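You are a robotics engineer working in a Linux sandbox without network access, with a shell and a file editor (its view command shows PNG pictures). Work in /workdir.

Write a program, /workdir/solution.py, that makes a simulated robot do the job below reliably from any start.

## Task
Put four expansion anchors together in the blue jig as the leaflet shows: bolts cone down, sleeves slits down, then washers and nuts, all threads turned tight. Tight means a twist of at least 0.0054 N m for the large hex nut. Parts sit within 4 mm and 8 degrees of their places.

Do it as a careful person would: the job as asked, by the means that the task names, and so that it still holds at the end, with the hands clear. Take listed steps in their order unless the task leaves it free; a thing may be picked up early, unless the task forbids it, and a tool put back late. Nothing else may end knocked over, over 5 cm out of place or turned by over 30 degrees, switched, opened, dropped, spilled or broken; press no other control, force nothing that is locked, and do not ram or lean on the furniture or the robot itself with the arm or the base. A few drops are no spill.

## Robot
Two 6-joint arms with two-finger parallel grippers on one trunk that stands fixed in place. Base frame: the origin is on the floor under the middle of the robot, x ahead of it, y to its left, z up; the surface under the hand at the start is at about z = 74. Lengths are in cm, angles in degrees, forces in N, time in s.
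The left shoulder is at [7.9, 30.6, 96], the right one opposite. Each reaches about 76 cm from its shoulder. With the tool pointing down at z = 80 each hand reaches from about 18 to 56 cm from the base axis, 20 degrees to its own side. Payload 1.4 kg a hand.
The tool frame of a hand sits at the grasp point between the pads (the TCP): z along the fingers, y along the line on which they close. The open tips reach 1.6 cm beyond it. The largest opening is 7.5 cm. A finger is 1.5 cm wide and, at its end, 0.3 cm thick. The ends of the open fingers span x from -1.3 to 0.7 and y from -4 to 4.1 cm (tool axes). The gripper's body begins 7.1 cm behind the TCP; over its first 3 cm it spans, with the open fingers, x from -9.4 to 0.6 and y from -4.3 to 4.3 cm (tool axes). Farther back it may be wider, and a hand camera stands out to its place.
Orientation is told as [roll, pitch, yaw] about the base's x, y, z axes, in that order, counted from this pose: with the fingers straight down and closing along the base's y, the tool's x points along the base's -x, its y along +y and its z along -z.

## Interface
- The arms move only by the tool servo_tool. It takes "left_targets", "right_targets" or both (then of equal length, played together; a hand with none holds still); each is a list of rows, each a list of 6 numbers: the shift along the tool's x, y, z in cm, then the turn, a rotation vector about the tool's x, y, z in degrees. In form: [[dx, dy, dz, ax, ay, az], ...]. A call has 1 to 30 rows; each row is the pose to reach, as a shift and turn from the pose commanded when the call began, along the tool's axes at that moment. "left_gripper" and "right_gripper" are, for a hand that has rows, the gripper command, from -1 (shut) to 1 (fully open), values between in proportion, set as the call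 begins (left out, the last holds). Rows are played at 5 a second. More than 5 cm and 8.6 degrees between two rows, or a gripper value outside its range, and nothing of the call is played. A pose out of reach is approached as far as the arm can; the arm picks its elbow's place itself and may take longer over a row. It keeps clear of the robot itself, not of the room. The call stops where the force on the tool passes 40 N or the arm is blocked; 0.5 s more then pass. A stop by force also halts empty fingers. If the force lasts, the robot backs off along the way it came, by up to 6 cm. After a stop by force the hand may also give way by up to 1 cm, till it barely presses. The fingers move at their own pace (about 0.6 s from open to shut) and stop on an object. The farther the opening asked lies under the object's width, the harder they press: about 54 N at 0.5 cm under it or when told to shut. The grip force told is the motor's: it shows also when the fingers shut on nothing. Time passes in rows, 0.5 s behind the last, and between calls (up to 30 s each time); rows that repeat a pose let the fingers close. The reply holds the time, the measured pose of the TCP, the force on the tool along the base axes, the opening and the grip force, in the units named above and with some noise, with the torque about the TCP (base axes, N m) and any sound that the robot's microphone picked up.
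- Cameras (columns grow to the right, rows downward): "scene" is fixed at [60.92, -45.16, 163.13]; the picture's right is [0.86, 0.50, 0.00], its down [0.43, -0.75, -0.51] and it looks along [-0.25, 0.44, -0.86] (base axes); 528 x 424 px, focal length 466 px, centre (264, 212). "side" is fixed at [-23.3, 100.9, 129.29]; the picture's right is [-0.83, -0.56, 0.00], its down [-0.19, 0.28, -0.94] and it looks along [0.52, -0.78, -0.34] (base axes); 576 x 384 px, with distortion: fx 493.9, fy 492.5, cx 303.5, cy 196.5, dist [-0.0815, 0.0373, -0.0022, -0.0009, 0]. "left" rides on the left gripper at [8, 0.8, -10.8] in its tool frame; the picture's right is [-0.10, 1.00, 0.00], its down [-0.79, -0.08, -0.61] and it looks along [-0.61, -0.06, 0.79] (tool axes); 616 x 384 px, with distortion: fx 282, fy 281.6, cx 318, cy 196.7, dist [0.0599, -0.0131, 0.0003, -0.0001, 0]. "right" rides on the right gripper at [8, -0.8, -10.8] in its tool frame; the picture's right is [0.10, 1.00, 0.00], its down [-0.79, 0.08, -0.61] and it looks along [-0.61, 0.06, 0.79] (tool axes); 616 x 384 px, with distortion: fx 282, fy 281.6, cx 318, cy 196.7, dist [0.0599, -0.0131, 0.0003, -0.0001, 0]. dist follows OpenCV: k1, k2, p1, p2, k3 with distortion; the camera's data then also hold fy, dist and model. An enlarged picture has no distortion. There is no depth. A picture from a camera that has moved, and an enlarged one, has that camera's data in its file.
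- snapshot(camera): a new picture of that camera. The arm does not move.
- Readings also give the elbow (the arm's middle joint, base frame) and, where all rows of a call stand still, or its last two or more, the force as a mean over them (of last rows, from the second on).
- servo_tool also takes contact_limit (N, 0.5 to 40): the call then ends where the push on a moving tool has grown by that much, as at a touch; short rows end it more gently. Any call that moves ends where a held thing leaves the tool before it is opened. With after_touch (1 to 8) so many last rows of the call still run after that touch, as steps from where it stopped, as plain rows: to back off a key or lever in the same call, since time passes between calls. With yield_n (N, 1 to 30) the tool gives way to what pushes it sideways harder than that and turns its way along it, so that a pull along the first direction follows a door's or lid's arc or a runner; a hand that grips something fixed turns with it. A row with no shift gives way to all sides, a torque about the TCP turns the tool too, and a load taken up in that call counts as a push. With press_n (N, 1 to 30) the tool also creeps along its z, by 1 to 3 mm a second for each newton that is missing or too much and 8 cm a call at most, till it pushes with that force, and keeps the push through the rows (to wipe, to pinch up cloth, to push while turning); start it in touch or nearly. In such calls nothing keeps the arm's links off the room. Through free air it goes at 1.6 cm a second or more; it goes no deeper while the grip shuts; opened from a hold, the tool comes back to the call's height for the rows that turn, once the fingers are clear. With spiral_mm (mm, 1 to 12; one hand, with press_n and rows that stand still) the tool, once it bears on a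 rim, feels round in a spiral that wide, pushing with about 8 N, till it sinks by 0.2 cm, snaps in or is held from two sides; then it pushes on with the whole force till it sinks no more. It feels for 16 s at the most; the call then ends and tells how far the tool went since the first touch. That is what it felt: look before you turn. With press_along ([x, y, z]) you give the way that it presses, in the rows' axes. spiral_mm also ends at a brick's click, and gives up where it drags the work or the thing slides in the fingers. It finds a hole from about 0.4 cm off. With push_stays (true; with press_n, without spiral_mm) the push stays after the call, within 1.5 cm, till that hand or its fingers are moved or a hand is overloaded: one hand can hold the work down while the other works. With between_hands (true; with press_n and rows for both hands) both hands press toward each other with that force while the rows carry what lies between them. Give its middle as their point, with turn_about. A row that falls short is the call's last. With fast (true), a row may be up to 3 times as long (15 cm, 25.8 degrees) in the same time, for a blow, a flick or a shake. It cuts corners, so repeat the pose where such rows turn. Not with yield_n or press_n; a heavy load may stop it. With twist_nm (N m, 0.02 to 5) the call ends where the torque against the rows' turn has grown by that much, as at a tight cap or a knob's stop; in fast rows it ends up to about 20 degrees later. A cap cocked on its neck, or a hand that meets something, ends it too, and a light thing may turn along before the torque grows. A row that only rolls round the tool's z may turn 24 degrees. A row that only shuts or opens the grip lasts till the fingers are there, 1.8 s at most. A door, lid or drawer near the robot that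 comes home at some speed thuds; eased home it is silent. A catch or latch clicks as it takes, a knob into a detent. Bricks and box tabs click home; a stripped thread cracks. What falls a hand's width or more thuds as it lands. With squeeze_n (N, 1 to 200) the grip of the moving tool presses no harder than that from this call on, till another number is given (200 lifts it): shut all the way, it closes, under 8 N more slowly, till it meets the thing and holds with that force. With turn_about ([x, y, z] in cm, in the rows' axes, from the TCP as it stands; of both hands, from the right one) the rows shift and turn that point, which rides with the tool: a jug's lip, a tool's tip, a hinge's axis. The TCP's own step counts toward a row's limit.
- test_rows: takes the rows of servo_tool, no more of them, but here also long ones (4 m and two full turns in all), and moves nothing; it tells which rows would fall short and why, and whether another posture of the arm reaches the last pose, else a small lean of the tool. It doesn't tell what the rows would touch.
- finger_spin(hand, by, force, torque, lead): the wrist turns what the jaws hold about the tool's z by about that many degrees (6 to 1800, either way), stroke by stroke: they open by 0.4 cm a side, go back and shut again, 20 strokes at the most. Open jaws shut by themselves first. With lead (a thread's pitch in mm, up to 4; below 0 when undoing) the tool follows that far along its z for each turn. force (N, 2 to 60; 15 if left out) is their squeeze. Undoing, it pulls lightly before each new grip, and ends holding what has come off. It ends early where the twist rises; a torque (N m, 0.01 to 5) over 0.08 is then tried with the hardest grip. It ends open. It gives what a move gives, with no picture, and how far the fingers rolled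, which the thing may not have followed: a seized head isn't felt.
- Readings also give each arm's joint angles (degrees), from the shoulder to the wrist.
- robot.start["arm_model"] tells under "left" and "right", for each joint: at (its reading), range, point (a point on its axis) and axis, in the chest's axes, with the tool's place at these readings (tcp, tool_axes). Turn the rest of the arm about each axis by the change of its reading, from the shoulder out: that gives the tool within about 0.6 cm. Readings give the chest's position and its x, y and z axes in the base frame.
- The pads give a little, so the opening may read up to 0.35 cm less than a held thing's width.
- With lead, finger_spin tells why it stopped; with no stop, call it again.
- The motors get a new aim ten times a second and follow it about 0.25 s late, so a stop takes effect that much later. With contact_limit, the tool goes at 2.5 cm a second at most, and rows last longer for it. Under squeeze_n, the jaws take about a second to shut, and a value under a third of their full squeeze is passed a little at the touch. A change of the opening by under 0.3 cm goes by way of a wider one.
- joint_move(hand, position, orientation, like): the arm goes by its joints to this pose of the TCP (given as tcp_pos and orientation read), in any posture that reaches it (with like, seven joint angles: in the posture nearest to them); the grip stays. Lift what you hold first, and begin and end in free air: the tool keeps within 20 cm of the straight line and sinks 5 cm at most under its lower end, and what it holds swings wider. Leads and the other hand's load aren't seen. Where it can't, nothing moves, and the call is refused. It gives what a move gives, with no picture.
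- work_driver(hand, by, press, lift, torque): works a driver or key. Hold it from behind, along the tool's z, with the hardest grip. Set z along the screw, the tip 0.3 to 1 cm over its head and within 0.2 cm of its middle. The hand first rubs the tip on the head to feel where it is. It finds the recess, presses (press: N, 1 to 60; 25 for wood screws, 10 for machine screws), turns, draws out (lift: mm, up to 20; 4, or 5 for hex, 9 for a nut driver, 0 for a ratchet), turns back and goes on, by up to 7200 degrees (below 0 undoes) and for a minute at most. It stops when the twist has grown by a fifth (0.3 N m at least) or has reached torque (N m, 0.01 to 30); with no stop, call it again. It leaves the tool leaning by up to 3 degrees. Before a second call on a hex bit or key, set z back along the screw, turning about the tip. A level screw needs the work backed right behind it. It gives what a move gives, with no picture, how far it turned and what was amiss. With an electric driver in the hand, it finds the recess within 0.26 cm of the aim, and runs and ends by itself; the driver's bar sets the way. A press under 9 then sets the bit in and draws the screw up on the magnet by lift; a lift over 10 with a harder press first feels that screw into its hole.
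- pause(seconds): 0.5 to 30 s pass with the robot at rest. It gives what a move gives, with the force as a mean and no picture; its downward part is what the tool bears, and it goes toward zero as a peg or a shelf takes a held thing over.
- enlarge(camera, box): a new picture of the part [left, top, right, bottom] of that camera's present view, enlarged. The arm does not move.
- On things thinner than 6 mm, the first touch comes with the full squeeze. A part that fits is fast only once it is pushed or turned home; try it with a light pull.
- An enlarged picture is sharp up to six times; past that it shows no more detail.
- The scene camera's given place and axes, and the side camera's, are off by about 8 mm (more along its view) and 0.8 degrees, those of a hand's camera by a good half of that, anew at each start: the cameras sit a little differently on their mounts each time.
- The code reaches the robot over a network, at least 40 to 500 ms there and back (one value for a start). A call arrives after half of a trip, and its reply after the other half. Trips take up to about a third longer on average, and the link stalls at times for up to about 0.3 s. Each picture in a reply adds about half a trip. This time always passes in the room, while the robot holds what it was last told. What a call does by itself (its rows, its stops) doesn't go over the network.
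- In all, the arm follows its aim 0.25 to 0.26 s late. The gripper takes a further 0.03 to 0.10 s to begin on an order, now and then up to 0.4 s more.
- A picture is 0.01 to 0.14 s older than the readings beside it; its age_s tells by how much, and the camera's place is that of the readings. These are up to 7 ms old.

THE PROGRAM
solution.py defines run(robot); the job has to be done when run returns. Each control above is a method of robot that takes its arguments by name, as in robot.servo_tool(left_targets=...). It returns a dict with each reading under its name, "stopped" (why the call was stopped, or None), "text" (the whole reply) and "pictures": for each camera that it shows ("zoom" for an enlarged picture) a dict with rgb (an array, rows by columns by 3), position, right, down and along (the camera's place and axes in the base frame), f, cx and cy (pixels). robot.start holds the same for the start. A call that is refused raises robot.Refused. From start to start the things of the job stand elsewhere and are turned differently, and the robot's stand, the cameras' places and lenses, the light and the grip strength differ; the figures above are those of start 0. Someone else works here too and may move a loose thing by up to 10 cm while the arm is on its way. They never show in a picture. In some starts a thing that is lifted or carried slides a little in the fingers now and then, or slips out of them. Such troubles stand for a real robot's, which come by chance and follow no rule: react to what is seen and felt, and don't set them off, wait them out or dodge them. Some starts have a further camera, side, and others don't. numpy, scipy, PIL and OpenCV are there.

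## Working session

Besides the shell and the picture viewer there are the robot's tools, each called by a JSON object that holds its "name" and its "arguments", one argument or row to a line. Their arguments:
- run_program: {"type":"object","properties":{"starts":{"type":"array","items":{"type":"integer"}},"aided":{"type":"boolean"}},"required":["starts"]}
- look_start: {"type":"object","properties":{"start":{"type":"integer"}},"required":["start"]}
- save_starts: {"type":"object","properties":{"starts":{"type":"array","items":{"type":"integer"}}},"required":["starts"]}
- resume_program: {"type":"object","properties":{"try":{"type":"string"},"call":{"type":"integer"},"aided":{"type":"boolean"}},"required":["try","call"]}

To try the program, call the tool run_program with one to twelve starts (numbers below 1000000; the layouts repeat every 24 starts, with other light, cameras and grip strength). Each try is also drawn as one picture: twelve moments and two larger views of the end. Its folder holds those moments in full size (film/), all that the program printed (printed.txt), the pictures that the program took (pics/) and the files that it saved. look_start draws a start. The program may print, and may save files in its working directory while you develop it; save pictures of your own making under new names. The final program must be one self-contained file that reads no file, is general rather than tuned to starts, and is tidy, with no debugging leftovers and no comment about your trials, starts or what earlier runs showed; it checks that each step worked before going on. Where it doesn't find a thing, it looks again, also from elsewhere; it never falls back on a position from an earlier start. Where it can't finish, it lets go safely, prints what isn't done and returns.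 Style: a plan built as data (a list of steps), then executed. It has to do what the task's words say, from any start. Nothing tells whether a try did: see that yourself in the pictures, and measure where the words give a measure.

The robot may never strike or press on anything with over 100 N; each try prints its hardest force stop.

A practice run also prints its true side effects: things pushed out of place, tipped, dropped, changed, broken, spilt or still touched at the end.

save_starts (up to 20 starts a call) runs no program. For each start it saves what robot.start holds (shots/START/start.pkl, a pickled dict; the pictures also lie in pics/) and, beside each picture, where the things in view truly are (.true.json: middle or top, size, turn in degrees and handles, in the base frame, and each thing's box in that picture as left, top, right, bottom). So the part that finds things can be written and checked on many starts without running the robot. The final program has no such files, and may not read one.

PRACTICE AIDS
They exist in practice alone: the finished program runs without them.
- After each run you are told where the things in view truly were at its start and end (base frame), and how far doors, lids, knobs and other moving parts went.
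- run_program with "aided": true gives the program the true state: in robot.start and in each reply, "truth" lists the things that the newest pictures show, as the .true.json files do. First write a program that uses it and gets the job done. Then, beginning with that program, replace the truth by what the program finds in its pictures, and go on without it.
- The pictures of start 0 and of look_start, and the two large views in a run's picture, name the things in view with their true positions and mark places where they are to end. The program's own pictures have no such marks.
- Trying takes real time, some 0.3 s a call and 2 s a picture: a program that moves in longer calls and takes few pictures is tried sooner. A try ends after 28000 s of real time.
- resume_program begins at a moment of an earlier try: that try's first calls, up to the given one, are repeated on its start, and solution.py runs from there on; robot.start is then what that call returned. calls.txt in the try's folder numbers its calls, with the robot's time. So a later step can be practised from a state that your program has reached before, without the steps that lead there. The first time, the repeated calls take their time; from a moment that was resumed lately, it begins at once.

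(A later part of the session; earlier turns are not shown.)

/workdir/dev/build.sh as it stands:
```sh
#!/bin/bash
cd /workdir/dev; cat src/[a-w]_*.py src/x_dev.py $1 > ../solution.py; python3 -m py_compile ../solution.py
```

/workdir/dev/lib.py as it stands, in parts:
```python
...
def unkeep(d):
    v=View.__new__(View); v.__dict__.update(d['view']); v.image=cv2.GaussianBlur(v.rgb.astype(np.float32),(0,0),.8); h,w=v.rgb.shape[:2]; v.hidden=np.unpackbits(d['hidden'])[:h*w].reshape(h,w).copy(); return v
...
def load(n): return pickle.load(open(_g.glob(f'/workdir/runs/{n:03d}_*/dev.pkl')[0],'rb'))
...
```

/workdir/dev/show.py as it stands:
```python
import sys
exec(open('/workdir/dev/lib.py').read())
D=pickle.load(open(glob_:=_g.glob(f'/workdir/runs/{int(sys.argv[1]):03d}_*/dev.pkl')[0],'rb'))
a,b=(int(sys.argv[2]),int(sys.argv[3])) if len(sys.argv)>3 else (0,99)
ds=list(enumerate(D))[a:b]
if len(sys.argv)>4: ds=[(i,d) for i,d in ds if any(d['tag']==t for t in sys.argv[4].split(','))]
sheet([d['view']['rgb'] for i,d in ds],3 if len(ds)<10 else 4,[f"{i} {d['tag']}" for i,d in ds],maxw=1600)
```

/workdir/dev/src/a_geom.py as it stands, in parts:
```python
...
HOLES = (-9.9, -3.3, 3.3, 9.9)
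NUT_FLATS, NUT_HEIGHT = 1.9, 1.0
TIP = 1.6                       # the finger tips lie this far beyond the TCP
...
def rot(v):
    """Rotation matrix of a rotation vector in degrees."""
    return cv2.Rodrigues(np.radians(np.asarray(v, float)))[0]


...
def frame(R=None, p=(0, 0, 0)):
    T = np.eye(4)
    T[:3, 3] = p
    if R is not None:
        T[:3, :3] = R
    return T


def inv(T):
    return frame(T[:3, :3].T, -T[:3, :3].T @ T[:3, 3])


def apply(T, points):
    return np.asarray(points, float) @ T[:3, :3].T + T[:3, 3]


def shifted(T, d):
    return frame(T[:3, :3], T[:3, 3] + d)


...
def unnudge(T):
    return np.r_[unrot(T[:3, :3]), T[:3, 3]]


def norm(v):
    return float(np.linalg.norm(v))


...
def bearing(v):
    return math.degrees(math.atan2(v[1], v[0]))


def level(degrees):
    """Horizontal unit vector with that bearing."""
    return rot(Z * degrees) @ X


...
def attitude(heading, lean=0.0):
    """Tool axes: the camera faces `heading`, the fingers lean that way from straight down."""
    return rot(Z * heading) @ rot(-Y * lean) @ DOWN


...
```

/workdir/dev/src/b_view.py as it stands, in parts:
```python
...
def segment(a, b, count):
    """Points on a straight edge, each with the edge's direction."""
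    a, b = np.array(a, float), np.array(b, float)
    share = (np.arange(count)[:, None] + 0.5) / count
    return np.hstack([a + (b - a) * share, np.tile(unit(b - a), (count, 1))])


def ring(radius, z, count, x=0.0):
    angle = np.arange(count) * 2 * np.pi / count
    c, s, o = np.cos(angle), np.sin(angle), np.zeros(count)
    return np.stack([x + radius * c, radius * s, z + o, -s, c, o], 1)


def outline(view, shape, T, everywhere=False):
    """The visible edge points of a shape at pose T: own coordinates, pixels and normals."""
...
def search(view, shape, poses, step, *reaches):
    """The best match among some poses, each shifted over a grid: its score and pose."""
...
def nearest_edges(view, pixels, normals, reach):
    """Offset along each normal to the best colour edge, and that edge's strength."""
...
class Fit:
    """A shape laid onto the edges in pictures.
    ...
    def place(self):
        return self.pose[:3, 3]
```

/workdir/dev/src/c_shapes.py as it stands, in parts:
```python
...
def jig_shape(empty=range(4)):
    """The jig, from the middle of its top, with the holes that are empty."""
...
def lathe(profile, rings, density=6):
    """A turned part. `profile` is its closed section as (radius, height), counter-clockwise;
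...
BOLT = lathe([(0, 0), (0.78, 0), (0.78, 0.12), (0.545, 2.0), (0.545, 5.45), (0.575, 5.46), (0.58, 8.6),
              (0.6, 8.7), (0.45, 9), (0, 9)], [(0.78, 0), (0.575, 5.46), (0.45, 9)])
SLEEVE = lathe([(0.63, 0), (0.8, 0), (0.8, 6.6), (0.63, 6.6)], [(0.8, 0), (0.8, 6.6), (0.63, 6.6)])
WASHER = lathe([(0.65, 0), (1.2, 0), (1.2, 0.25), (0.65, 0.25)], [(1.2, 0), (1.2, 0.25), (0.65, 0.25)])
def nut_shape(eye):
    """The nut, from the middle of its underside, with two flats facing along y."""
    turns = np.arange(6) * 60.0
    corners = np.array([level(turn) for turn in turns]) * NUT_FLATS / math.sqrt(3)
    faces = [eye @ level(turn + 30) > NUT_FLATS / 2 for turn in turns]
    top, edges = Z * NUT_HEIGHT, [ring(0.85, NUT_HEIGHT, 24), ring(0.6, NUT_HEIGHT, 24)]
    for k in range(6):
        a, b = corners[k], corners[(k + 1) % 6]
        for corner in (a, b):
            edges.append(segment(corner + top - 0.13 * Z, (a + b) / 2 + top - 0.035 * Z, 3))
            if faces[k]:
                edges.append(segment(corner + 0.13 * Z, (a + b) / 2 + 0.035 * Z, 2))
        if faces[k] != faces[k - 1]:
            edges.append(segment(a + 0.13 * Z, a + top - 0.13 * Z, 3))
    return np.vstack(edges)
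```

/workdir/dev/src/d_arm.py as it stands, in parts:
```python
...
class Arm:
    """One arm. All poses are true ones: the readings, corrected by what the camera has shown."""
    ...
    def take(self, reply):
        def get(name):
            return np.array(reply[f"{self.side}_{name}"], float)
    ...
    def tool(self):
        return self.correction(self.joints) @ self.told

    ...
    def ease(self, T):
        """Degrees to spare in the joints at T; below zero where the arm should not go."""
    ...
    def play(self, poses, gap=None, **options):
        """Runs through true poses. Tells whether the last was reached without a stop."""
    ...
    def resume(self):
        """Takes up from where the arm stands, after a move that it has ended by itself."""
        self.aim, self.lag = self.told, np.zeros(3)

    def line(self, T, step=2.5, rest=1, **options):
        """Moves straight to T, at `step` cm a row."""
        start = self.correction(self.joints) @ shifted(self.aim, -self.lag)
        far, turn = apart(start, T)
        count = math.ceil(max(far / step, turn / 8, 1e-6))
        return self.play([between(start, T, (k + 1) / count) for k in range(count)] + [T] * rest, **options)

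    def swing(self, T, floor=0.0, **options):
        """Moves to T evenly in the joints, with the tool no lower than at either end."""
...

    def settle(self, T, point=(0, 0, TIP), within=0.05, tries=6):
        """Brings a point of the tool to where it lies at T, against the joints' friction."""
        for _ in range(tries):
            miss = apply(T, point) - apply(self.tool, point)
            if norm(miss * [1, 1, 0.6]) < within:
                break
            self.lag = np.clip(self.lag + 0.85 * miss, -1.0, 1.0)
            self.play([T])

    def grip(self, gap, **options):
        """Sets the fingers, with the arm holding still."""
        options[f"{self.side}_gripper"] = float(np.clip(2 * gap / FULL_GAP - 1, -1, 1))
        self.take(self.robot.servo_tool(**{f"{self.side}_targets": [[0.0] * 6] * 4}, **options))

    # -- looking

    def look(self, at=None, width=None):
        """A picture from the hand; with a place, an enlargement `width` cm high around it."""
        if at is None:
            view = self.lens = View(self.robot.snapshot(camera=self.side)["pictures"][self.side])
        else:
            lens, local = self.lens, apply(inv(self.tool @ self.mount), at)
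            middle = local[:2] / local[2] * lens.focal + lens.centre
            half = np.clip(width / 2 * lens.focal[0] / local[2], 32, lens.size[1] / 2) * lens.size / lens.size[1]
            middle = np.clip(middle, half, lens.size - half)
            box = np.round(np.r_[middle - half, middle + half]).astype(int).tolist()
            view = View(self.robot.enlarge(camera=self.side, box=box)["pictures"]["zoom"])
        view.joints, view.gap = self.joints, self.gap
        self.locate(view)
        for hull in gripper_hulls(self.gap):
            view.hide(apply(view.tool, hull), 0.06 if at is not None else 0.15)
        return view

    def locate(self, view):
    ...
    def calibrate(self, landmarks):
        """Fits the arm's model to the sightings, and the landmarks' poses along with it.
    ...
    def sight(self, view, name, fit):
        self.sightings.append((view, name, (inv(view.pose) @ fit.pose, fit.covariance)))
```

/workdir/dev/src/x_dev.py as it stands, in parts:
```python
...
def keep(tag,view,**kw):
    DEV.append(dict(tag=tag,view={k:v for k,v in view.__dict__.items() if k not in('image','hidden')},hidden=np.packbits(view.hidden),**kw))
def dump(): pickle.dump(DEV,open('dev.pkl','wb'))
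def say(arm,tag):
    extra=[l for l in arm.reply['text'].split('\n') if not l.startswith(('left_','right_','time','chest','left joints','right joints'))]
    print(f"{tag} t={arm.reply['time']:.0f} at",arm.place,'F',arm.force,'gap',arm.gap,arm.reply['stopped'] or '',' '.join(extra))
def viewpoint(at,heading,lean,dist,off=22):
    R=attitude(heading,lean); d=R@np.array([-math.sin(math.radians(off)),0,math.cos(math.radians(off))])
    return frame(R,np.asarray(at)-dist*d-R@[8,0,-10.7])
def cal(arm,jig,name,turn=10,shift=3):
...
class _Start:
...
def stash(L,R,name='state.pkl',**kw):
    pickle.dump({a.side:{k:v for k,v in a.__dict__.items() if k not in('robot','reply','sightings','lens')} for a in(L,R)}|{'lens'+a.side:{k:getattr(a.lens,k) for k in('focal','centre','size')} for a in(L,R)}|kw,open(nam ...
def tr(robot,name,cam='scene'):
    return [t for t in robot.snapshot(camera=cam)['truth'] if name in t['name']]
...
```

View /workdir/dev/m.png

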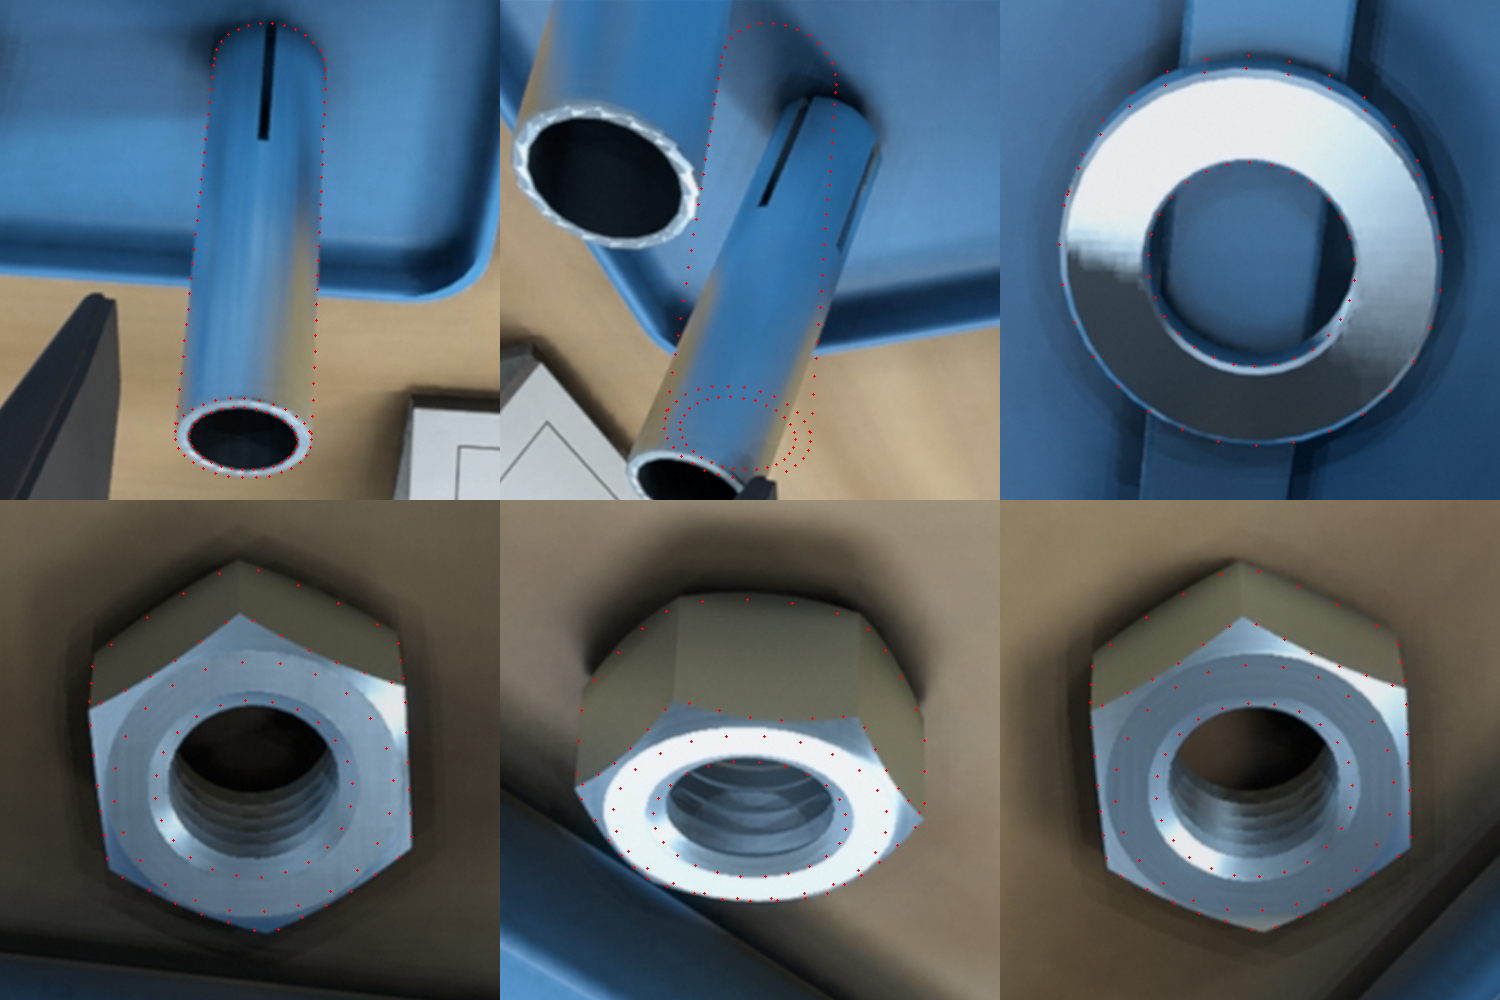

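```bash
cd /workdir; cat >> dev/lib.py <<'E'
def misfit(v,shape,T):
    pts,P,N=outline(v,shape,T); o,s=nearest_edges(v,P,N,4); return np.mean(np.where(s>2,np.minimum(abs(o),2),2))
def tune(make,p0,items,spread,step=.02):
    p=np.array(p0,float); Ts=[T for v,T in items]
    def cost(p):
        sh=make(*p); fs=[Fit(v,sh,T,spread,(2,2)) for (v,_),T in zip(items,Ts)]
        return np.mean([misfit(v,sh,f.pose) for (v,_),f in zip(items,fs)]),[f.pose for f in fs]
    c,Ts=cost(p)
    for st in(step,step,step/2,step/2,step/4):
        for k in range(len(p)):
            for d in(st,-st):
                while True:
                    q=p.copy(); q[k]+=d; c2,T2=cost(q)
                    if c2<c-1e-3: p,c,Ts=q,c2,T2
                    else: break
    return p,c,Ts
E
cat > dev/t9.py <<'E'
exec(open('/workdir/dev/lib.py').read())
np.set_printoptions(precision=3)
D=load(9); ims=[]
def make(H,r1,r2,r3,d3,c,m):
    def sh(eye):
        turns = np.arange(6) * 60.0
        corners = np.array([level(turn) for turn in turns]) * 1.9 / math.sqrt(3)
        faces = [eye @ level(turn + 30) > .95 for turn in turns]
        top, edges = Z * H, [ring(r1, H, 36), ring(r2,H, 24),ring(r3,H-d3,24)]
        for k in range(6):
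            a, b = corners[k], corners[(k + 1) % 6]
            for corner in (a, b):
                edges.append(segment(corner + top - c * Z, (a + b) / 2 + top - m * Z, 4))
                if faces[k]: edges.append(segment(corner + c * Z, (a + b) / 2 + m * Z, 3))
            if faces[k] != faces[k - 1]: edges.append(segment(a + c * Z, a + top - c * Z, 3))
        return np.vstack(edges)
    return sh
it=[(unkeep(D[i]),frame(rot(Z*10),p)) for i,p in[(12,(34.6,-28.19,74.19)),(13,(34.46,-28.08,74.26)),(14,(34.58,-28.25,74.16))]]
p,c,Ts=tune(make,[1.0,.9,.635,.52,.1,.11,.01],it,[1,1,5,.5,.5,.5]); print(p,c,[unnudge(T) for T in Ts])
it=[(unkeep(D[i]),frame(None,(46.73,-15.1,75.34))) for i in(10,11)]
it=[(v,search(v,WASHER,[T],.03,.4*X,.4*Y)[1]) for v,T in it]
p,c,Ts=tune(lambda a,b,h:lathe([(a, 0), (b, 0), (b,h), (a,h)], [(b, 0), (b,h), (a,h)]),[.65,1.2,.25],it,[1,1,0,.03,.03,.03],.01); print(p,c,[unnudge(T) for T in Ts])
it=[(unkeep(D[8]),frame(None,(51.74,-15.32,74.36)))]
p,c,Ts=tune(lambda a,b:lathe([(a, 0), (b, 0), (b,6.6), (a,6.6)], [(b, 0), (b,6.6), (a,6.6)]),[.63,.8],it,[1,1,0,.3,.3,.3],.01); print(p,c,[unnudge(T) for T in Ts])
E
python3 dev/t9.py
```

```text
[0.995 0.91  0.645 0.525 0.07  0.1   0.01 ] 0.374542001990827 [array([ -0.211,   0.268,  10.087,  34.609, -28.188,  74.148]), array([ -0.274,   0.575,  10.138,  34.437, -28.107,  74.257]), array([ -0.153,  -0.031,  10.118,  34.59 , -28.261,  74.121])]
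[0.66  1.202 0.225] 0.6604514074951064 [array([  0.029,   0.524,   0.   ,  46.731, -15.098,  75.345]), array([ -0.085,   0.383,  -0.   ,  46.707, -14.901,  75.324])]
[0.65 0.8 ] 0.3704882753200785 [array([  0.05 ,   1.205,   0.   ,  51.78 , -15.322,  74.246])]
```

```bash
cd /workdir; python3 - <<'E'
p='/workdir/dev/src/c_shapes.py'; s=open(p).read()
s=s.replace("SLEEVE = lathe([(0.63, 0), (0.8, 0), (0.8, 6.6), (0.63, 6.6)], [(0.8, 0), (0.8, 6.6), (0.63, 6.6)])","SLEEVE = lathe([(0.65, 0), (0.8, 0), (0.8, 6.6), (0.65, 6.6)], [(0.8, 0), (0.8, 6.6), (0.65, 6.6)])")
s=s.replace("""    top, edges = Z * NUT_HEIGHT, [ring(0.85, NUT_HEIGHT, 24), ring(0.6, NUT_HEIGHT, 24)]
""","""    top = Z * NUT_HEIGHT
    edges = [ring(0.91, NUT_HEIGHT, 30), ring(0.645, NUT_HEIGHT, 18), ring(0.525, NUT_HEIGHT - 0.08, 18)]
""").replace("0.13 * Z","0.1 * Z").replace("0.035 * Z","0.01 * Z").replace("- 0.01 * Z, 3)","- 0.01 * Z, 4)").replace("+ 0.01 * Z, 2)","+ 0.01 * Z, 3)")
open(p,'w').write(s)
E
cat >> dev/src/x_dev.py <<'E'
class Logged:
    def __init__(s,robot,n=0): s.r=robot; s.start=robot.start; s.Refused=robot.Refused; s.n=n
    def __getattr__(s,name):
        def call(**kw):
            r=getattr(s.r,name)(**kw); s.n+=1; s.last=r
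            extra=[l for l in r['text'].split('\n') if not l.startswith(('left_','right_','time','chest')) and l.strip()]
            if name not in('snapshot','enlarge') and (r.get('stopped') or extra): print(f'  [{s.n} {name}]',r.get('stopped') or '',' '.join(extra)[:300])
            return r
        return call
def short(ts): return [(t['centre'],t['yaw'],t['tilt']) for t in ts]
E
cat > dev/exp4.py <<'E'
def root_in(T,cols):
    """doubts given as (turn vector | shift vector) in world axes -> own axes"""
    R=T[:3,:3].T
    return np.array([np.r_[R@np.array(t,float),R@np.array(s,float)] for t,s in cols]).T
O=np.zeros(3)
def locate(arm,shape,T,mid,width,yaws=(0,),reach=1.5,tag=''):
    v=arm.look(apply(T,Z*mid),width)
    s,g=search(v,shape,[T@frame(rot(Z*y)) for y in yaws],.07,reach*X,reach*Y)
    f=Fit(v,shape,g,[.4,.4,8*(len(yaws)>1),.5,.5,.2]); keep(tag,v,T=f.pose)
    print(tag,round(s,2),round(f.score,2),unnudge(f.pose)); return f.pose
def put(arm,shape,held,top,heading,lean,gap,width,mid,tag):
    Rt=attitude(heading,lean)
    P=frame(Rt,top+Z*gap-Rt@held[:3,3])
    arm.swing(shifted(P,Z*3),floor=arm.place[2]); arm.line(P,1.5); arm.settle(P,within=.1)
    for k in range(4):
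        v=arm.look(top+Z*mid,width); A=v.tool[:3,:3]; T=v.tool@held
        s,g=search(v,shape,[T],.05,.3*A[:,0],.3*A[:,2],.05*A[:,1])
        f=Fit(v,shape,T,root_in(T,[(A[:,1]*3,O),(A[:,0]*.7,O),(A[:,2]*.7,O),(O,A[:,0]*.2),(O,A[:,2]*.2),(O,A[:,1]*.04)]),start=g)
        held=inv(v.tool)@f.pose
        B=frame(None,top-9*Z); TIPS=lambda eye:(lambda e:e[e[:,2]>7.9])(BOLT(eye))
        s2,g=search(v,TIPS,[B],.04,.7*X,.7*Y); b=Fit(v,TIPS,g,[.3,.3,0,.3,.3,.15]); top=apply(b.pose,9*Z)
        keep(tag,v,T=f.pose,B=b.pose)
        err=top+Z*gap-f.place; tilt=np.degrees(np.cross(f.pose[:3,2],Z))
        print(tag,'part',round(s,2),round(f.score,2),held[:3,3],'tilt',tilt,'bolt',round(s2,2),round(b.score,2),top,'err',err)
        if norm(err[:2])<.05: break
        Rt=rot(tilt*(norm(tilt)>1))@A
        P=frame(Rt,top+Z*gap-Rt@held[:3,3]); arm.line(P,1); arm.settle(P,held[:3,3],within=.03)
    return frame(arm.tool[:3,:3],arm.place+err-Z*gap),held,top
def run(robot):
    robot=Logged(robot,145)
    st=_Start(pickle.load(open('/workdir/shots/0/start.pkl','rb')))
    L,R=Arm(st,'left'),Arm(st,'right'); c=pickle.load(open('/workdir/runs/007_start0/cal.pkl','rb'))
    for a in(L,R):
        a.robot=robot; a.errors,a.mount,a.seat=c[a.side]; a.take(robot.start); a.resume()
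    jig=frame(rot(Z*92.1),(27.1,4.2,77.4)); off=np.array([-.13,.6,0])
    try:
        L.look(); R.look()
        R.swing(shifted(R.tool,Z*10))
        for h,l,d in[(90,0,24),(30,20,24),(0,0,24),(60,30,25),(130,10,24)]:
            V=viewpoint(jig[:3,3]-Y*3+Z*2,h,l,d)
            if R.ease(V)<3: continue
            R.swing(V); v=R.look(); s,g=search(v,jig_shape((2,3)),[jig],.12,X,Y,Z*.6); f=Fit(v,jig_shape((2,3)),g,[1,1,1,.5,.5,.5]); print(round(s,2),round(f.score,2),unnudge(f.pose)); R.sight(v,'jig',f)
        jig=R.calibrate({'jig':(jig,.3,.1)})['jig']; print(R.errors,R.misses)
        for k,sy in enumerate((-16.1,-20.7)):
            top=apply(jig,(HOLES[k],0,6.4))
            S=frame(None,np.array([51.8,sy,74.4])+off); Rg=attitude(15,15)
            G=lambda S:frame(Rg,apply(S,Z*4.6)-Rg@[-.2,0,TIP])
            R.swing(shifted(G(S),Z*12),gap=3.4); R.line(shifted(G(S),Z*5)); S=locate(R,SLEEVE,S,4,9,tag='sleeve')
            R.line(shifted(G(S),Z*2.5),1.5); R.line(G(S),1); R.settle(G(S),within=.1); held=inv(R.tool)@S; R.grip(0); say(R,'shut'); held[1,3]=0
            R.line(shifted(G(S),Z*14))
            P,held,top=put(R,SLEEVE,held,top,55,15,.7,9,3,'sl')
            R.line(shifted(P,-Z*1.2),.4); say(R,f'in {P[2,3]:.2f}')
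            R.line(shifted(P,-Z*6.8),1); say(R,'deep'); R.grip(3.4); R.line(shifted(P,Z*3)); keep('done',R.look(top,6))
            print(short(tr(robot,'sleeve'))[k:k+1])
            W=frame(None,np.array([45.8,sy,75.25])+off); Rg=attitude(80,0)
            G=lambda S:frame(Rg,apply(S,Z*-.3)-Rg@[-.2,0,TIP])
            R.swing(shifted(G(W),Z*12),gap=3.8); R.line(shifted(G(W),Z*3)); W=locate(R,WASHER,W,0,5,tag='washer')
            R.line(shifted(G(W),Z*1.5),1.5); R.line(G(W),.7); R.settle(G(W),within=.07); held=inv(R.tool)@W; say(R,'at'); R.grip(0,squeeze_n=15); say(R,'shut'); held[1,3]=0
            R.line(shifted(G(W),Z*12))
            P,held,top=put(R,WASHER,held,top,55,0,1.5,4.5,.7,'wa')
            R.line(shifted(P,-Z*.9),.4); say(R,f'in {P[2,3]:.2f}'); keep('in',R.look(top,4.5))
            R.grip(3.8,squeeze_n=200); R.line(shifted(P,Z*3)); keep('done',R.look(top,4.5))
            print(short(tr(robot,'washer'))[k:k+1])
        top=apply(jig,(HOLES[0],0,6.4))
        N=frame(rot(Z*10),np.array([34.5,-28.7,74.])+off)
        R.swing(frame(attitude(0),(34.5,-28,88)),gap=3.4); R.line(frame(attitude(0),(34.5,-28,79)))
        N=locate(R,nut_shape,N,.5,5,range(0,60,10),tag='nut'); Rg=attitude(bearing(N[:3,0])+60*round((70-bearing(N[:3,0]))/60))
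        N=frame(rot(Z*bearing(-Rg[:,0])),N[:3,3])
        G=frame(Rg,N[:3,3]+Z*.15-Rg@[-.2,0,TIP]); R.line(shifted(G,Z*3)); R.settle(shifted(G,Z*3),within=.1)
        N=locate(R,nut_shape,N,.5,5,(0,0.1),.5,tag='nut'); G=frame(Rg,N[:3,3]+Z*.15-Rg@[-.2,0,TIP])
        R.line(G,.7); R.settle(G,within=.07); held=inv(R.tool)@N; say(R,'at'); R.grip(0); say(R,'shut'); held[1,3]=0
        R.line(shifted(G,Z*13))
        P,held,top=put(R,nut_shape,held,top,55,0,1.8,4.5,1.2,'nu')
        R.line(shifted(P,Z*.4),.5); R.settle(shifted(P,Z*.4),held[:3,3],within=.04); keep('low',R.look(top,4.5)); say(R,'low')
        stash(L,R,jig=jig,P=P,held=held,top=top,n=robot.n)
    finally: dump()
E
dev/build.sh exp4.py
```

```text
(no output)
```

{"name": "resume_program", "arguments": {
  "try": "runs/008_start0",
  "call": 145,
  "aided": true
}}

```text
start 0: the program ran to its end; ended at 559 s after 257 calls; force stops 0; side effects: none; picture: runs/010_start0/film.png
truly, at the start (base frame, cm): blue anchor jig middle [38.5, 7.4, 75.7], turned 14.0 degrees; large cone bolt middle [40.1, 31.3, 76.0], turned 4.0 degrees; long slit sleeve middle [51.8, -16.1, 77.7], turned -90.0 degrees; large washer middle [45.8, -16.1, 75.4], turned -90.0 degrees; large cone bolt middle [44.6, 31.6, 76.0], turned -176.0 degrees; long slit sleeve middle [51.8, -20.7, 77.7], turned -70.0 degrees; large washer middle [45.8, -20.7, 75.4], turned -90.0 degrees; large cone bolt middle [48.9, 31.9, 76.0], turned 4.0 degrees; long slit sleeve middle [51.8, -25.3, 77.7], turned -50.0 degrees; large washer middle [45.8, -25.3, 75.4], turned -90.0 degrees; large cone bolt middle [53.3, 32.2, 76.0], turned 4.0 degrees; long slit sleeve middle [51.8, -29.9, 77.7], turned -30.0 degrees; large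 washer middle [45.8, -29.9, 75.4], turned -90.0 degrees; large hex nut middle [43.3, -36.4, 74.5], turned -78.0 degrees; large hex nut middle [35.8, -8.5, 74.5], turned 117.0 degrees; large hex nut middle [34.5, -28.7, 74.5], turned -110.0 degrees
truly, at the end (base frame, cm): blue anchor jig middle [27.4, 3.4, 75.7], turned -88.0 degrees; large cone bolt middle [27.6, -6.6, 79.3], turned -125.0 degrees; long slit sleeve middle [27.6, -6.6, 79.3], turned -53.0 degrees; large washer middle [27.4, -12.1, 74.1], turned 116.0 degrees; large cone bolt middle [27.5, 0.1, 79.3], turned -129.0 degrees; long slit sleeve middle [26.8, -1.5, 80.7], turned -29.0 degrees; large washer middle [27.2, -0.7, 84.1], turned -116.0 degrees; large cone bolt middle [48.9, 32.0, 76.0], turned 4.0 degrees; long slit sleeve middle [52.0, -25.4, 77.7], turned -51.0 degrees; large washer middle [46.0, -25.3, 75.4], turned -89.0 degrees; large cone bolt middle [53.3, 32.3, 76.0], turned 4.0 degrees; long slit sleeve middle [52.1, -30.0, 77.7], turned -30.0 degrees; large washer middle [45.9, -30.0, 75.4], turned -90.0 degrees; large hex nut middle [43.3, -36.4, 74.5], turned -78.0 degrees; large hex nut middle [30.1, -11.2, 74.5], turned -179.0 degrees; large hex nut middle [34.5, -28.7, 74.5], turned -110.0 degrees
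vo_tool]  right joints allow a turn about the tool's z of: [120.0, -120.0]
  [375 servo_tool]  right joints allow a turn about the tool's z of: [120.0, -120.0]
  [376 servo_tool]  right joints allow a turn about the tool's z of: [120.0, -120.0]
  [377 servo_tool]  right joints allow a turn about the tool's z of: [120.0, -120.0]
  [378 servo_tool]  right joints allow a turn about the tool's z of: [120.0, -120.0]
nu part 0.12 0.02 [-0.58  0.01  2.53] tilt [ 0.47 -0.46  0.  ] bolt 0.53 0.92 [27.5  -5.73 83.63] err [0.17 0.14 0.03]
  [380 servo_tool]  right joints allow a turn about the tool's z of: [120.0, -120.0]
  [381 servo_tool]  right joints allow a turn about the tool's z of: [120.0, -120.0]
  [382 servo_tool]  right joints allow a turn about the tool's z of: [120.0, -120.0]
  [383 servo_tool]  right joints allow a turn about the tool's z of: [120.0, -120.0]
  [384 servo_tool]  right joints allow a turn about the tool's z of: [120.0, -120.0]
  [385 servo_tool]  right joints allow a turn about the tool's z of: [120.0, -120.0]
  [386 servo_tool]  right joints allow a turn about the tool's z of: [120.0, -120.0]
nu part 0.12 0.0 [-0.6   0.01  2.52] tilt [ 0.39 -0.42  0.  ] bolt 0.55 0.93 [27.54 -5.7  83.6 ] err [0.11 0.05 0.02]
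  [388 servo_tool]  right joints allow a turn about the tool's z of: [120.0, -120.0]
  [389 servo_tool]  right joints allow a turn about the tool's z of: [120.0, -120.0]
  [390 servo_tool]  right joints allow a turn about the tool's z of: [120.0, -120.0]
  [391 servo_tool]  right joints allow a turn about the tool's z of: [120.0, -120.0]
  [392 servo_tool]  right joints allow a turn about the tool's z of: [120.0, -120.0]
  [393 servo_tool]  right joints allow a turn about the tool's z of: [120.0, -120.0]
  [394 servo_tool]  right joints allow a turn about the tool's z of: [120.0, -120.0]
  [395 servo_tool]  right joints allow a turn about the tool's z of: [120.0, -120.0]
  [396 servo_tool]  right joints allow a turn about the tool's z of: [120.0, -120.0]
  [397 servo_tool]  right joints allow a turn about the tool's z of: [120.0, -120.0]
  [398 servo_tool]  right joints allow a turn about the tool's z of: [120.0, -120.0]
  [399 servo_tool]  right joints allow a turn about the tool's z of: [120.0, -120.0]
  [400 servo_tool]  right joints allow a turn about the tool's z of: [120.0, -120.0]
  [401 servo_tool]  right joints allow a turn about the tool's z of: [120.0, -120.0]
low t=559 at [27.21 -6.05 86.48] F [ 0.6  0.1 -0.2] gap 0.02
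```

```bash
cd /workdir; sed -i "s/if not l.startswith(('left_','right_','time','chest')) and l.strip()/if not l.startswith(('left_','right_','time','chest','left joints','right joints')) and l.strip()/" dev/src/x_dev.py; grep -v "joints allow" runs/010_start0/printed.txt | cut -c1-220; python3 dev/show.py 10 0 16
```

```text
0.59 0.85 [-0.25  0.14 92.1  27.23  4.19 77.16]
0.63 0.95 [-0.19  0.37 91.98 27.3   4.08 77.28]
0.54 0.86 [-0.65 -0.25 91.85 27.33  4.71 77.03]
0.51 0.94 [ 0.24  0.05 92.08 27.16  4.05 77.22]
[ 1.42  1.24 -0.99 -0.12  0.79 -2.28 -0.02 -0.03  0.71  0.05  0.1   0.   -0.02  0.04  0.13  0.14  0.7   0.15] [[ 0.08 -0.09 -0.29 -0.85  0.09  1.05]
 [-0.43 -0.2   0.39  0.49  1.78 -0.45]
 [ 0.87 -1.26  0.57 -4.63 -0.97  0.23]
 [-0.25  0.85 -0.93  0.76 -0.52 -0.48]]
sleeve 0.56 0.79 [ -0.41   0.03   0.    51.97 -15.19  74.16]
shut t=271 at [ 51.36 -15.29  80.12] F [0.1 0.4 1.3] gap 1.46  
sl part 0.42 0.96 [0.91 0.01 6.  ] tilt [ 1.58 -0.72  0.  ] bolt 0.25 0.55 [27.62 -5.66 83.8 ] err [ 0.16  0.04 -0.05]
sl part 0.42 0.99 [0.92 0.01 6.  ] tilt [ 0.49 -0.34  0.  ] bolt 0.24 0.39 [27.63 -5.75 83.79] err [0.16 0.04 0.08]
sl part 0.42 0.96 [0.91 0.01 6.  ] tilt [ 0.61 -0.45  0.  ] bolt 0.18 0.47 [27.71 -5.78 83.79] err [0.12 0.11 0.03]
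sl part 0.42 0.96 [0.91 0.01 6.  ] tilt [ 0.73 -0.53  0.  ] bolt 0.18 0.32 [27.42 -5.96 83.79] err [-0.2  -0.12  0.04]
in 89.92 t=312 at [27.47 -5.91 89.75] F [ 0.3 -0.3  4.4] gap 1.46  
deep t=314 at [26.98 -6.38 83.45] F [ 0.3  0.3 -0.5] gap 1.46  
[([27.6, -6.6, 79.3], -53.0, 0)]
washer 0.51 0.93 [ -0.06  -0.01   0.    45.79 -15.29  75.08]
at t=328 at [ 45.72 -15.44  76.35] F [-0.3  0.   0.7] gap 3.8  
shut t=330 at [ 45.7  -15.46  76.26] F [ 0.5 -0.2  2.3] gap 2.32  
wa part 0.44 0.62 [-0.4  -0.    1.21] tilt [ 1.12 -1.29  0.  ] bolt 0.3 0.58 [27.3  -6.69 83.78] err [-0.18 -0.92 -0.02]
wa part 0.43 0.62 [-0.4   0.    1.22] tilt [ 0.33 -0.23  0.  ] bolt 0.21 0.69 [26.99 -6.81 83.79] err [-0.28 -0.19 -0.1 ]
wa part 0.4 0.75 [-0.41 -0.    1.24] tilt [ 0.01 -0.22  0.  ] bolt 0.2 0.42 [27.68 -6.06 83.8 ] err [0.8  0.85 0.09]
wa part 0.45 0.64 [-0.42  0.    1.25] tilt [ 0.28 -0.45  0.  ] bolt 0.31 0.56 [27.31 -6.68 83.8 ] err [-0.29 -0.56  0.07]
in 85.12 t=374 at [26.92 -7.39 84.8 ] F [-0.2  0.5  1.1] gap 2.31  
[([27.4, -12.1, 74.1], 116.0, 180)]
sleeve 0.54 0.83 [ -0.35   0.     0.    52.01 -19.87  74.17]
shut t=390 at [ 51.34 -19.97  80.04] F [ 0.9 -0.8  0. ] gap 1.51  
sl part 0.43 0.9 [0.82 0.01 5.93] tilt [ 0.63 -0.55  0.  ] bolt 0.18 0.45 [27.09  0.77 83.8 ] err [-0.09 -0.17 -0.09]
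sl part 0.41 0.91 [0.82 0.01 5.93] tilt [ 1.12 -0.84  0.  ] bolt 0.16 0.42 [26.81  1.03 83.79] err [-0.13  0.33  0.06]
sl part 0.42 0.92 [0.82 0.01 5.93] tilt [ 0.56 -0.4   0.  ] bolt 0.22 0.45 [27.03  0.8  83.79] err [ 0.31 -0.19 -0.01]
sl part 0.42 0.94 [0.82 0.01 5.94] tilt [ 0.79 -0.48  0.  ] bolt 0.16 0.58 [26.73  0.11 83.8 ] err [-0.2  -0.61  0.12]
in 89.74 t=427 at [26.08 -1.23 88.58] F [0.3 0.6 0.2] gap 1.5  
deep t=429 at [26.1  -1.17 83.41] F [-0.7 -0.2  2.7] gap 1.5  
[([26.8, -1.5, 80.7], -29.0, 0)]
washer 0.57 0.95 [ -0.07  -0.01   0.    45.88 -19.84  75.04]
at t=444 at [ 45.83 -20.05  76.33] F [0.4 0.5 0.1] gap 3.8  
shut t=446 at [ 45.71 -20.1   76.2 ] F [ 0.6 -0.3 -0.3] gap 2.33  
wa part 0.45 0.79 [-0.41  0.01  1.16] tilt [ 0.37 -0.6   0.  ] bolt 0.22 0.28 [26.64 -0.38 83.8 ] err [-0.06 -0.69 -0.14]
wa part 0.41 0.67 [-0.43  0.01  1.17] tilt [ 1.97 -1.72  0.  ] bolt 0.24 0.47 [26.64 -0.2  83.8 ] err [0.11 0.27 0.01]
wa part 0.41 0.74 [-0.44  0.01  1.2 ] tilt [-0.23  0.24  0.  ] bolt 0.25 0.47 [26.59 -0.69 83.81] err [ 0.04 -0.46  0.02]
wa part 0.44 0.8 [-0.43  0.    1.17] tilt [ 0.53 -0.3   0.  ] bolt 0.21 0.42 [26.72 -0.2  83.8 ] err [ 0.14  0.46 -0.19]
in 84.72 t=485 at [26.65 -0.01 85.02] F [-0.9 -0.1  4.3] gap 2.33  
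[([27.2, -0.7, 84.1], -116.0, 7)]
nut 0.54 0.93 [ -0.11   0.11  10.54  34.75 -28.43  73.85]
nut 0.52 0.95 [ -0.13   0.13  70.69  34.71 -28.19  73.87]
at t=509 at [ 34.77 -28.34  76.63] F [-1.1  0.  15. ] gap 3.4  
shut t=510 at [ 35.75 -28.63  76.73] F [-0.7 -0.9 12.3] gap 0.02  
nu part 0.1 0.01 [-0.46  0.    2.61] tilt [-2.69 -1.43  0.  ] bolt 0.63 0.94 [27.58 -5.84 83.72] err [ 0.07 -0.27 -0.17]
nu part 0.11 0.0 [-0.61  0.01  2.51] tilt [ 0.18 -0.24  0.  ] bolt 0.69 0.94 [27.51 -5.74 83.65] err [-0.11 -0.11 -0.15]
nu part 0.12 0.02 [-0.58  0.01  2.53] tilt [ 0.47 -0.46  0.  ] bolt 0.53 0.92 [27.5  -5.73 83.63] err [0.17 0.14 0.03]
nu part 0.12 0.0 [-0.6   0.01  2.52] tilt [ 0.39 -0.42  0.  ] bolt 0.55 0.93 [27.54 -5.7  83.6 ] err [0.11 0.05 0.02]
low t=559 at [27.21 -6.05 86.48] F [ 0.6  0.1 -0.2] gap 0.02  
```

View /workdir/dev/m.png

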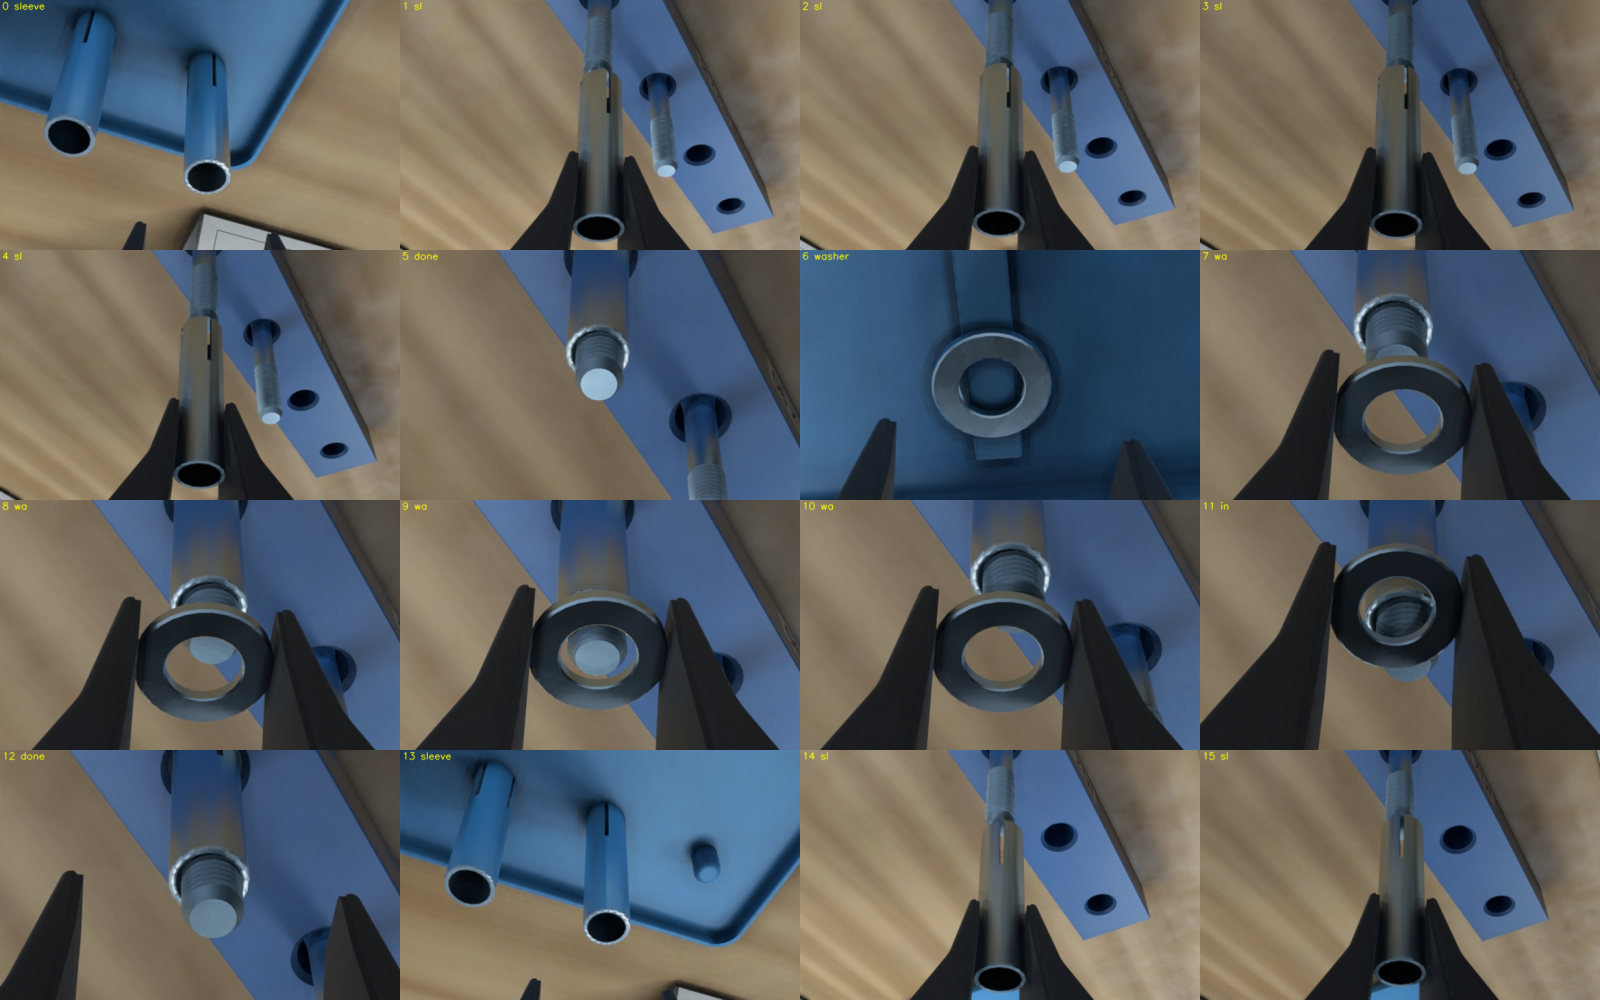

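```bash
cd /workdir; python3 - <<'E'
s=open('dev/exp4.py').read()
a,b=s.index('def put('),s.index('def run(')
s=s[:a]+'''def settle(self, T, point=(0, 0, TIP), within=0.05, tries=6):
    log=[]
    for _ in range(tries):
        miss = apply(T, point) - apply(self.tool, point); log.append(np.round(miss*100).astype(int))
        if norm(miss * [1, 1, 0.6]) < within: break
        self.lag = np.clip(self.lag + 0.85 * miss, -1.0, 1.0)
        self.play([T])
    print('   settle',*log,'lag',self.lag)
Arm.settle=settle
TIPS=lambda eye:(lambda e:e[e[:,2]>8.5])(BOLT(eye))
def put(arm,shape,held,top,heading,lean,gap,width,mid,tag,jig):
    Rt=attitude(heading,lean)
    P=frame(Rt,top+Z*gap-Rt@held[:3,3])
    arm.swing(shifted(P,Z*2),floor=arm.place[2]); arm.line(P,1.5)
    v=arm.look(); k=int(np.argmin([norm(apply(jig,(h,0,6.4))-top) for h in HOLES]))
    s,g=search(v,jig_shape((2,3)),[jig],.1,.5*X,.5*Y,Z*.4); f=Fit(v,jig_shape((2,3)),g,[.5,.5,.5,.5,.5,.5]); top=apply(f.pose,(HOLES[k],0,6.4)); print('jig',round(f.score,2),unnudge(f.pose),top); keep('wide',v,T=f.pose,top=top)
    for k in range(3):
        v=arm.look(top+Z*mid,width); A=v.tool[:3,:3]; T=v.tool@held
        s,g=search(v,shape,[T],.05,.3*A[:,0],.3*A[:,2],.05*A[:,1])
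        f=Fit(v,shape,T,root_in(T,[(A[:,1]*3,O),(A[:,0]*.7,O),(A[:,2]*.7,O),(O,A[:,0]*.2),(O,A[:,2]*.2),(O,A[:,1]*.04)]),start=g)
        held=inv(v.tool)@f.pose
        B=frame(None,top-9*Z)
        s2,g=search(v,TIPS,[B],.04,.5*X,.5*Y); b=Fit(v,TIPS,g,[.1,.1,0,.3,.3,.03]); top=apply(b.pose,9*Z)
        keep(tag,v,T=f.pose,B=b.pose)
        err=top+Z*gap-f.place; tilt=np.degrees(np.cross(f.pose[:3,2],Z))
        print(tag,'part',round(s,2),round(f.score,2),held[:3,3],'tilt',tilt,'bolt',round(s2,2),round(b.score,2),top,'err',err)
        if norm(err[:2])<.07: break
        Rt=rot(tilt*(norm(tilt)>1.5))@A
        P=frame(Rt,top+Z*gap-Rt@held[:3,3]); arm.line(P,1); arm.settle(P,held[:3,3],within=.05,tries=4)
    P=frame(arm.tool[:3,:3],top-arm.tool[:3,:3]@held[:3,3])
    arm.line(shifted(P,Z*.3),.6); arm.settle(shifted(P,Z*.3),held[:3,3],within=.05); keep('low',arm.look(top,4.5))
    return P,held,top
'''+s[b:]
s=s.replace("55,15,.7,9,3,'sl')","55,15,2.0,10,3.5,'sl',jig)").replace("55,0,1.5,4.5,.7,'wa')","55,0,3.0,5,1.5,'wa',jig)").replace("55,0,1.8,4.5,1.2,'nu')","55,0,3,5.5,2,'nu',jig)")
s=s.replace("round((70-bearing","round((10-bearing").replace("""        R.line(shifted(P,Z*.4),.5); R.settle(shifted(P,Z*.4),held[:3,3],within=.04); keep('low',R.look(top,4.5)); say(R,'low')
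""","        say(R,'low')\n")
open('dev/exp4.py','w').write(s)
E
dev/build.sh exp4.py
```

```text
(no output)
```

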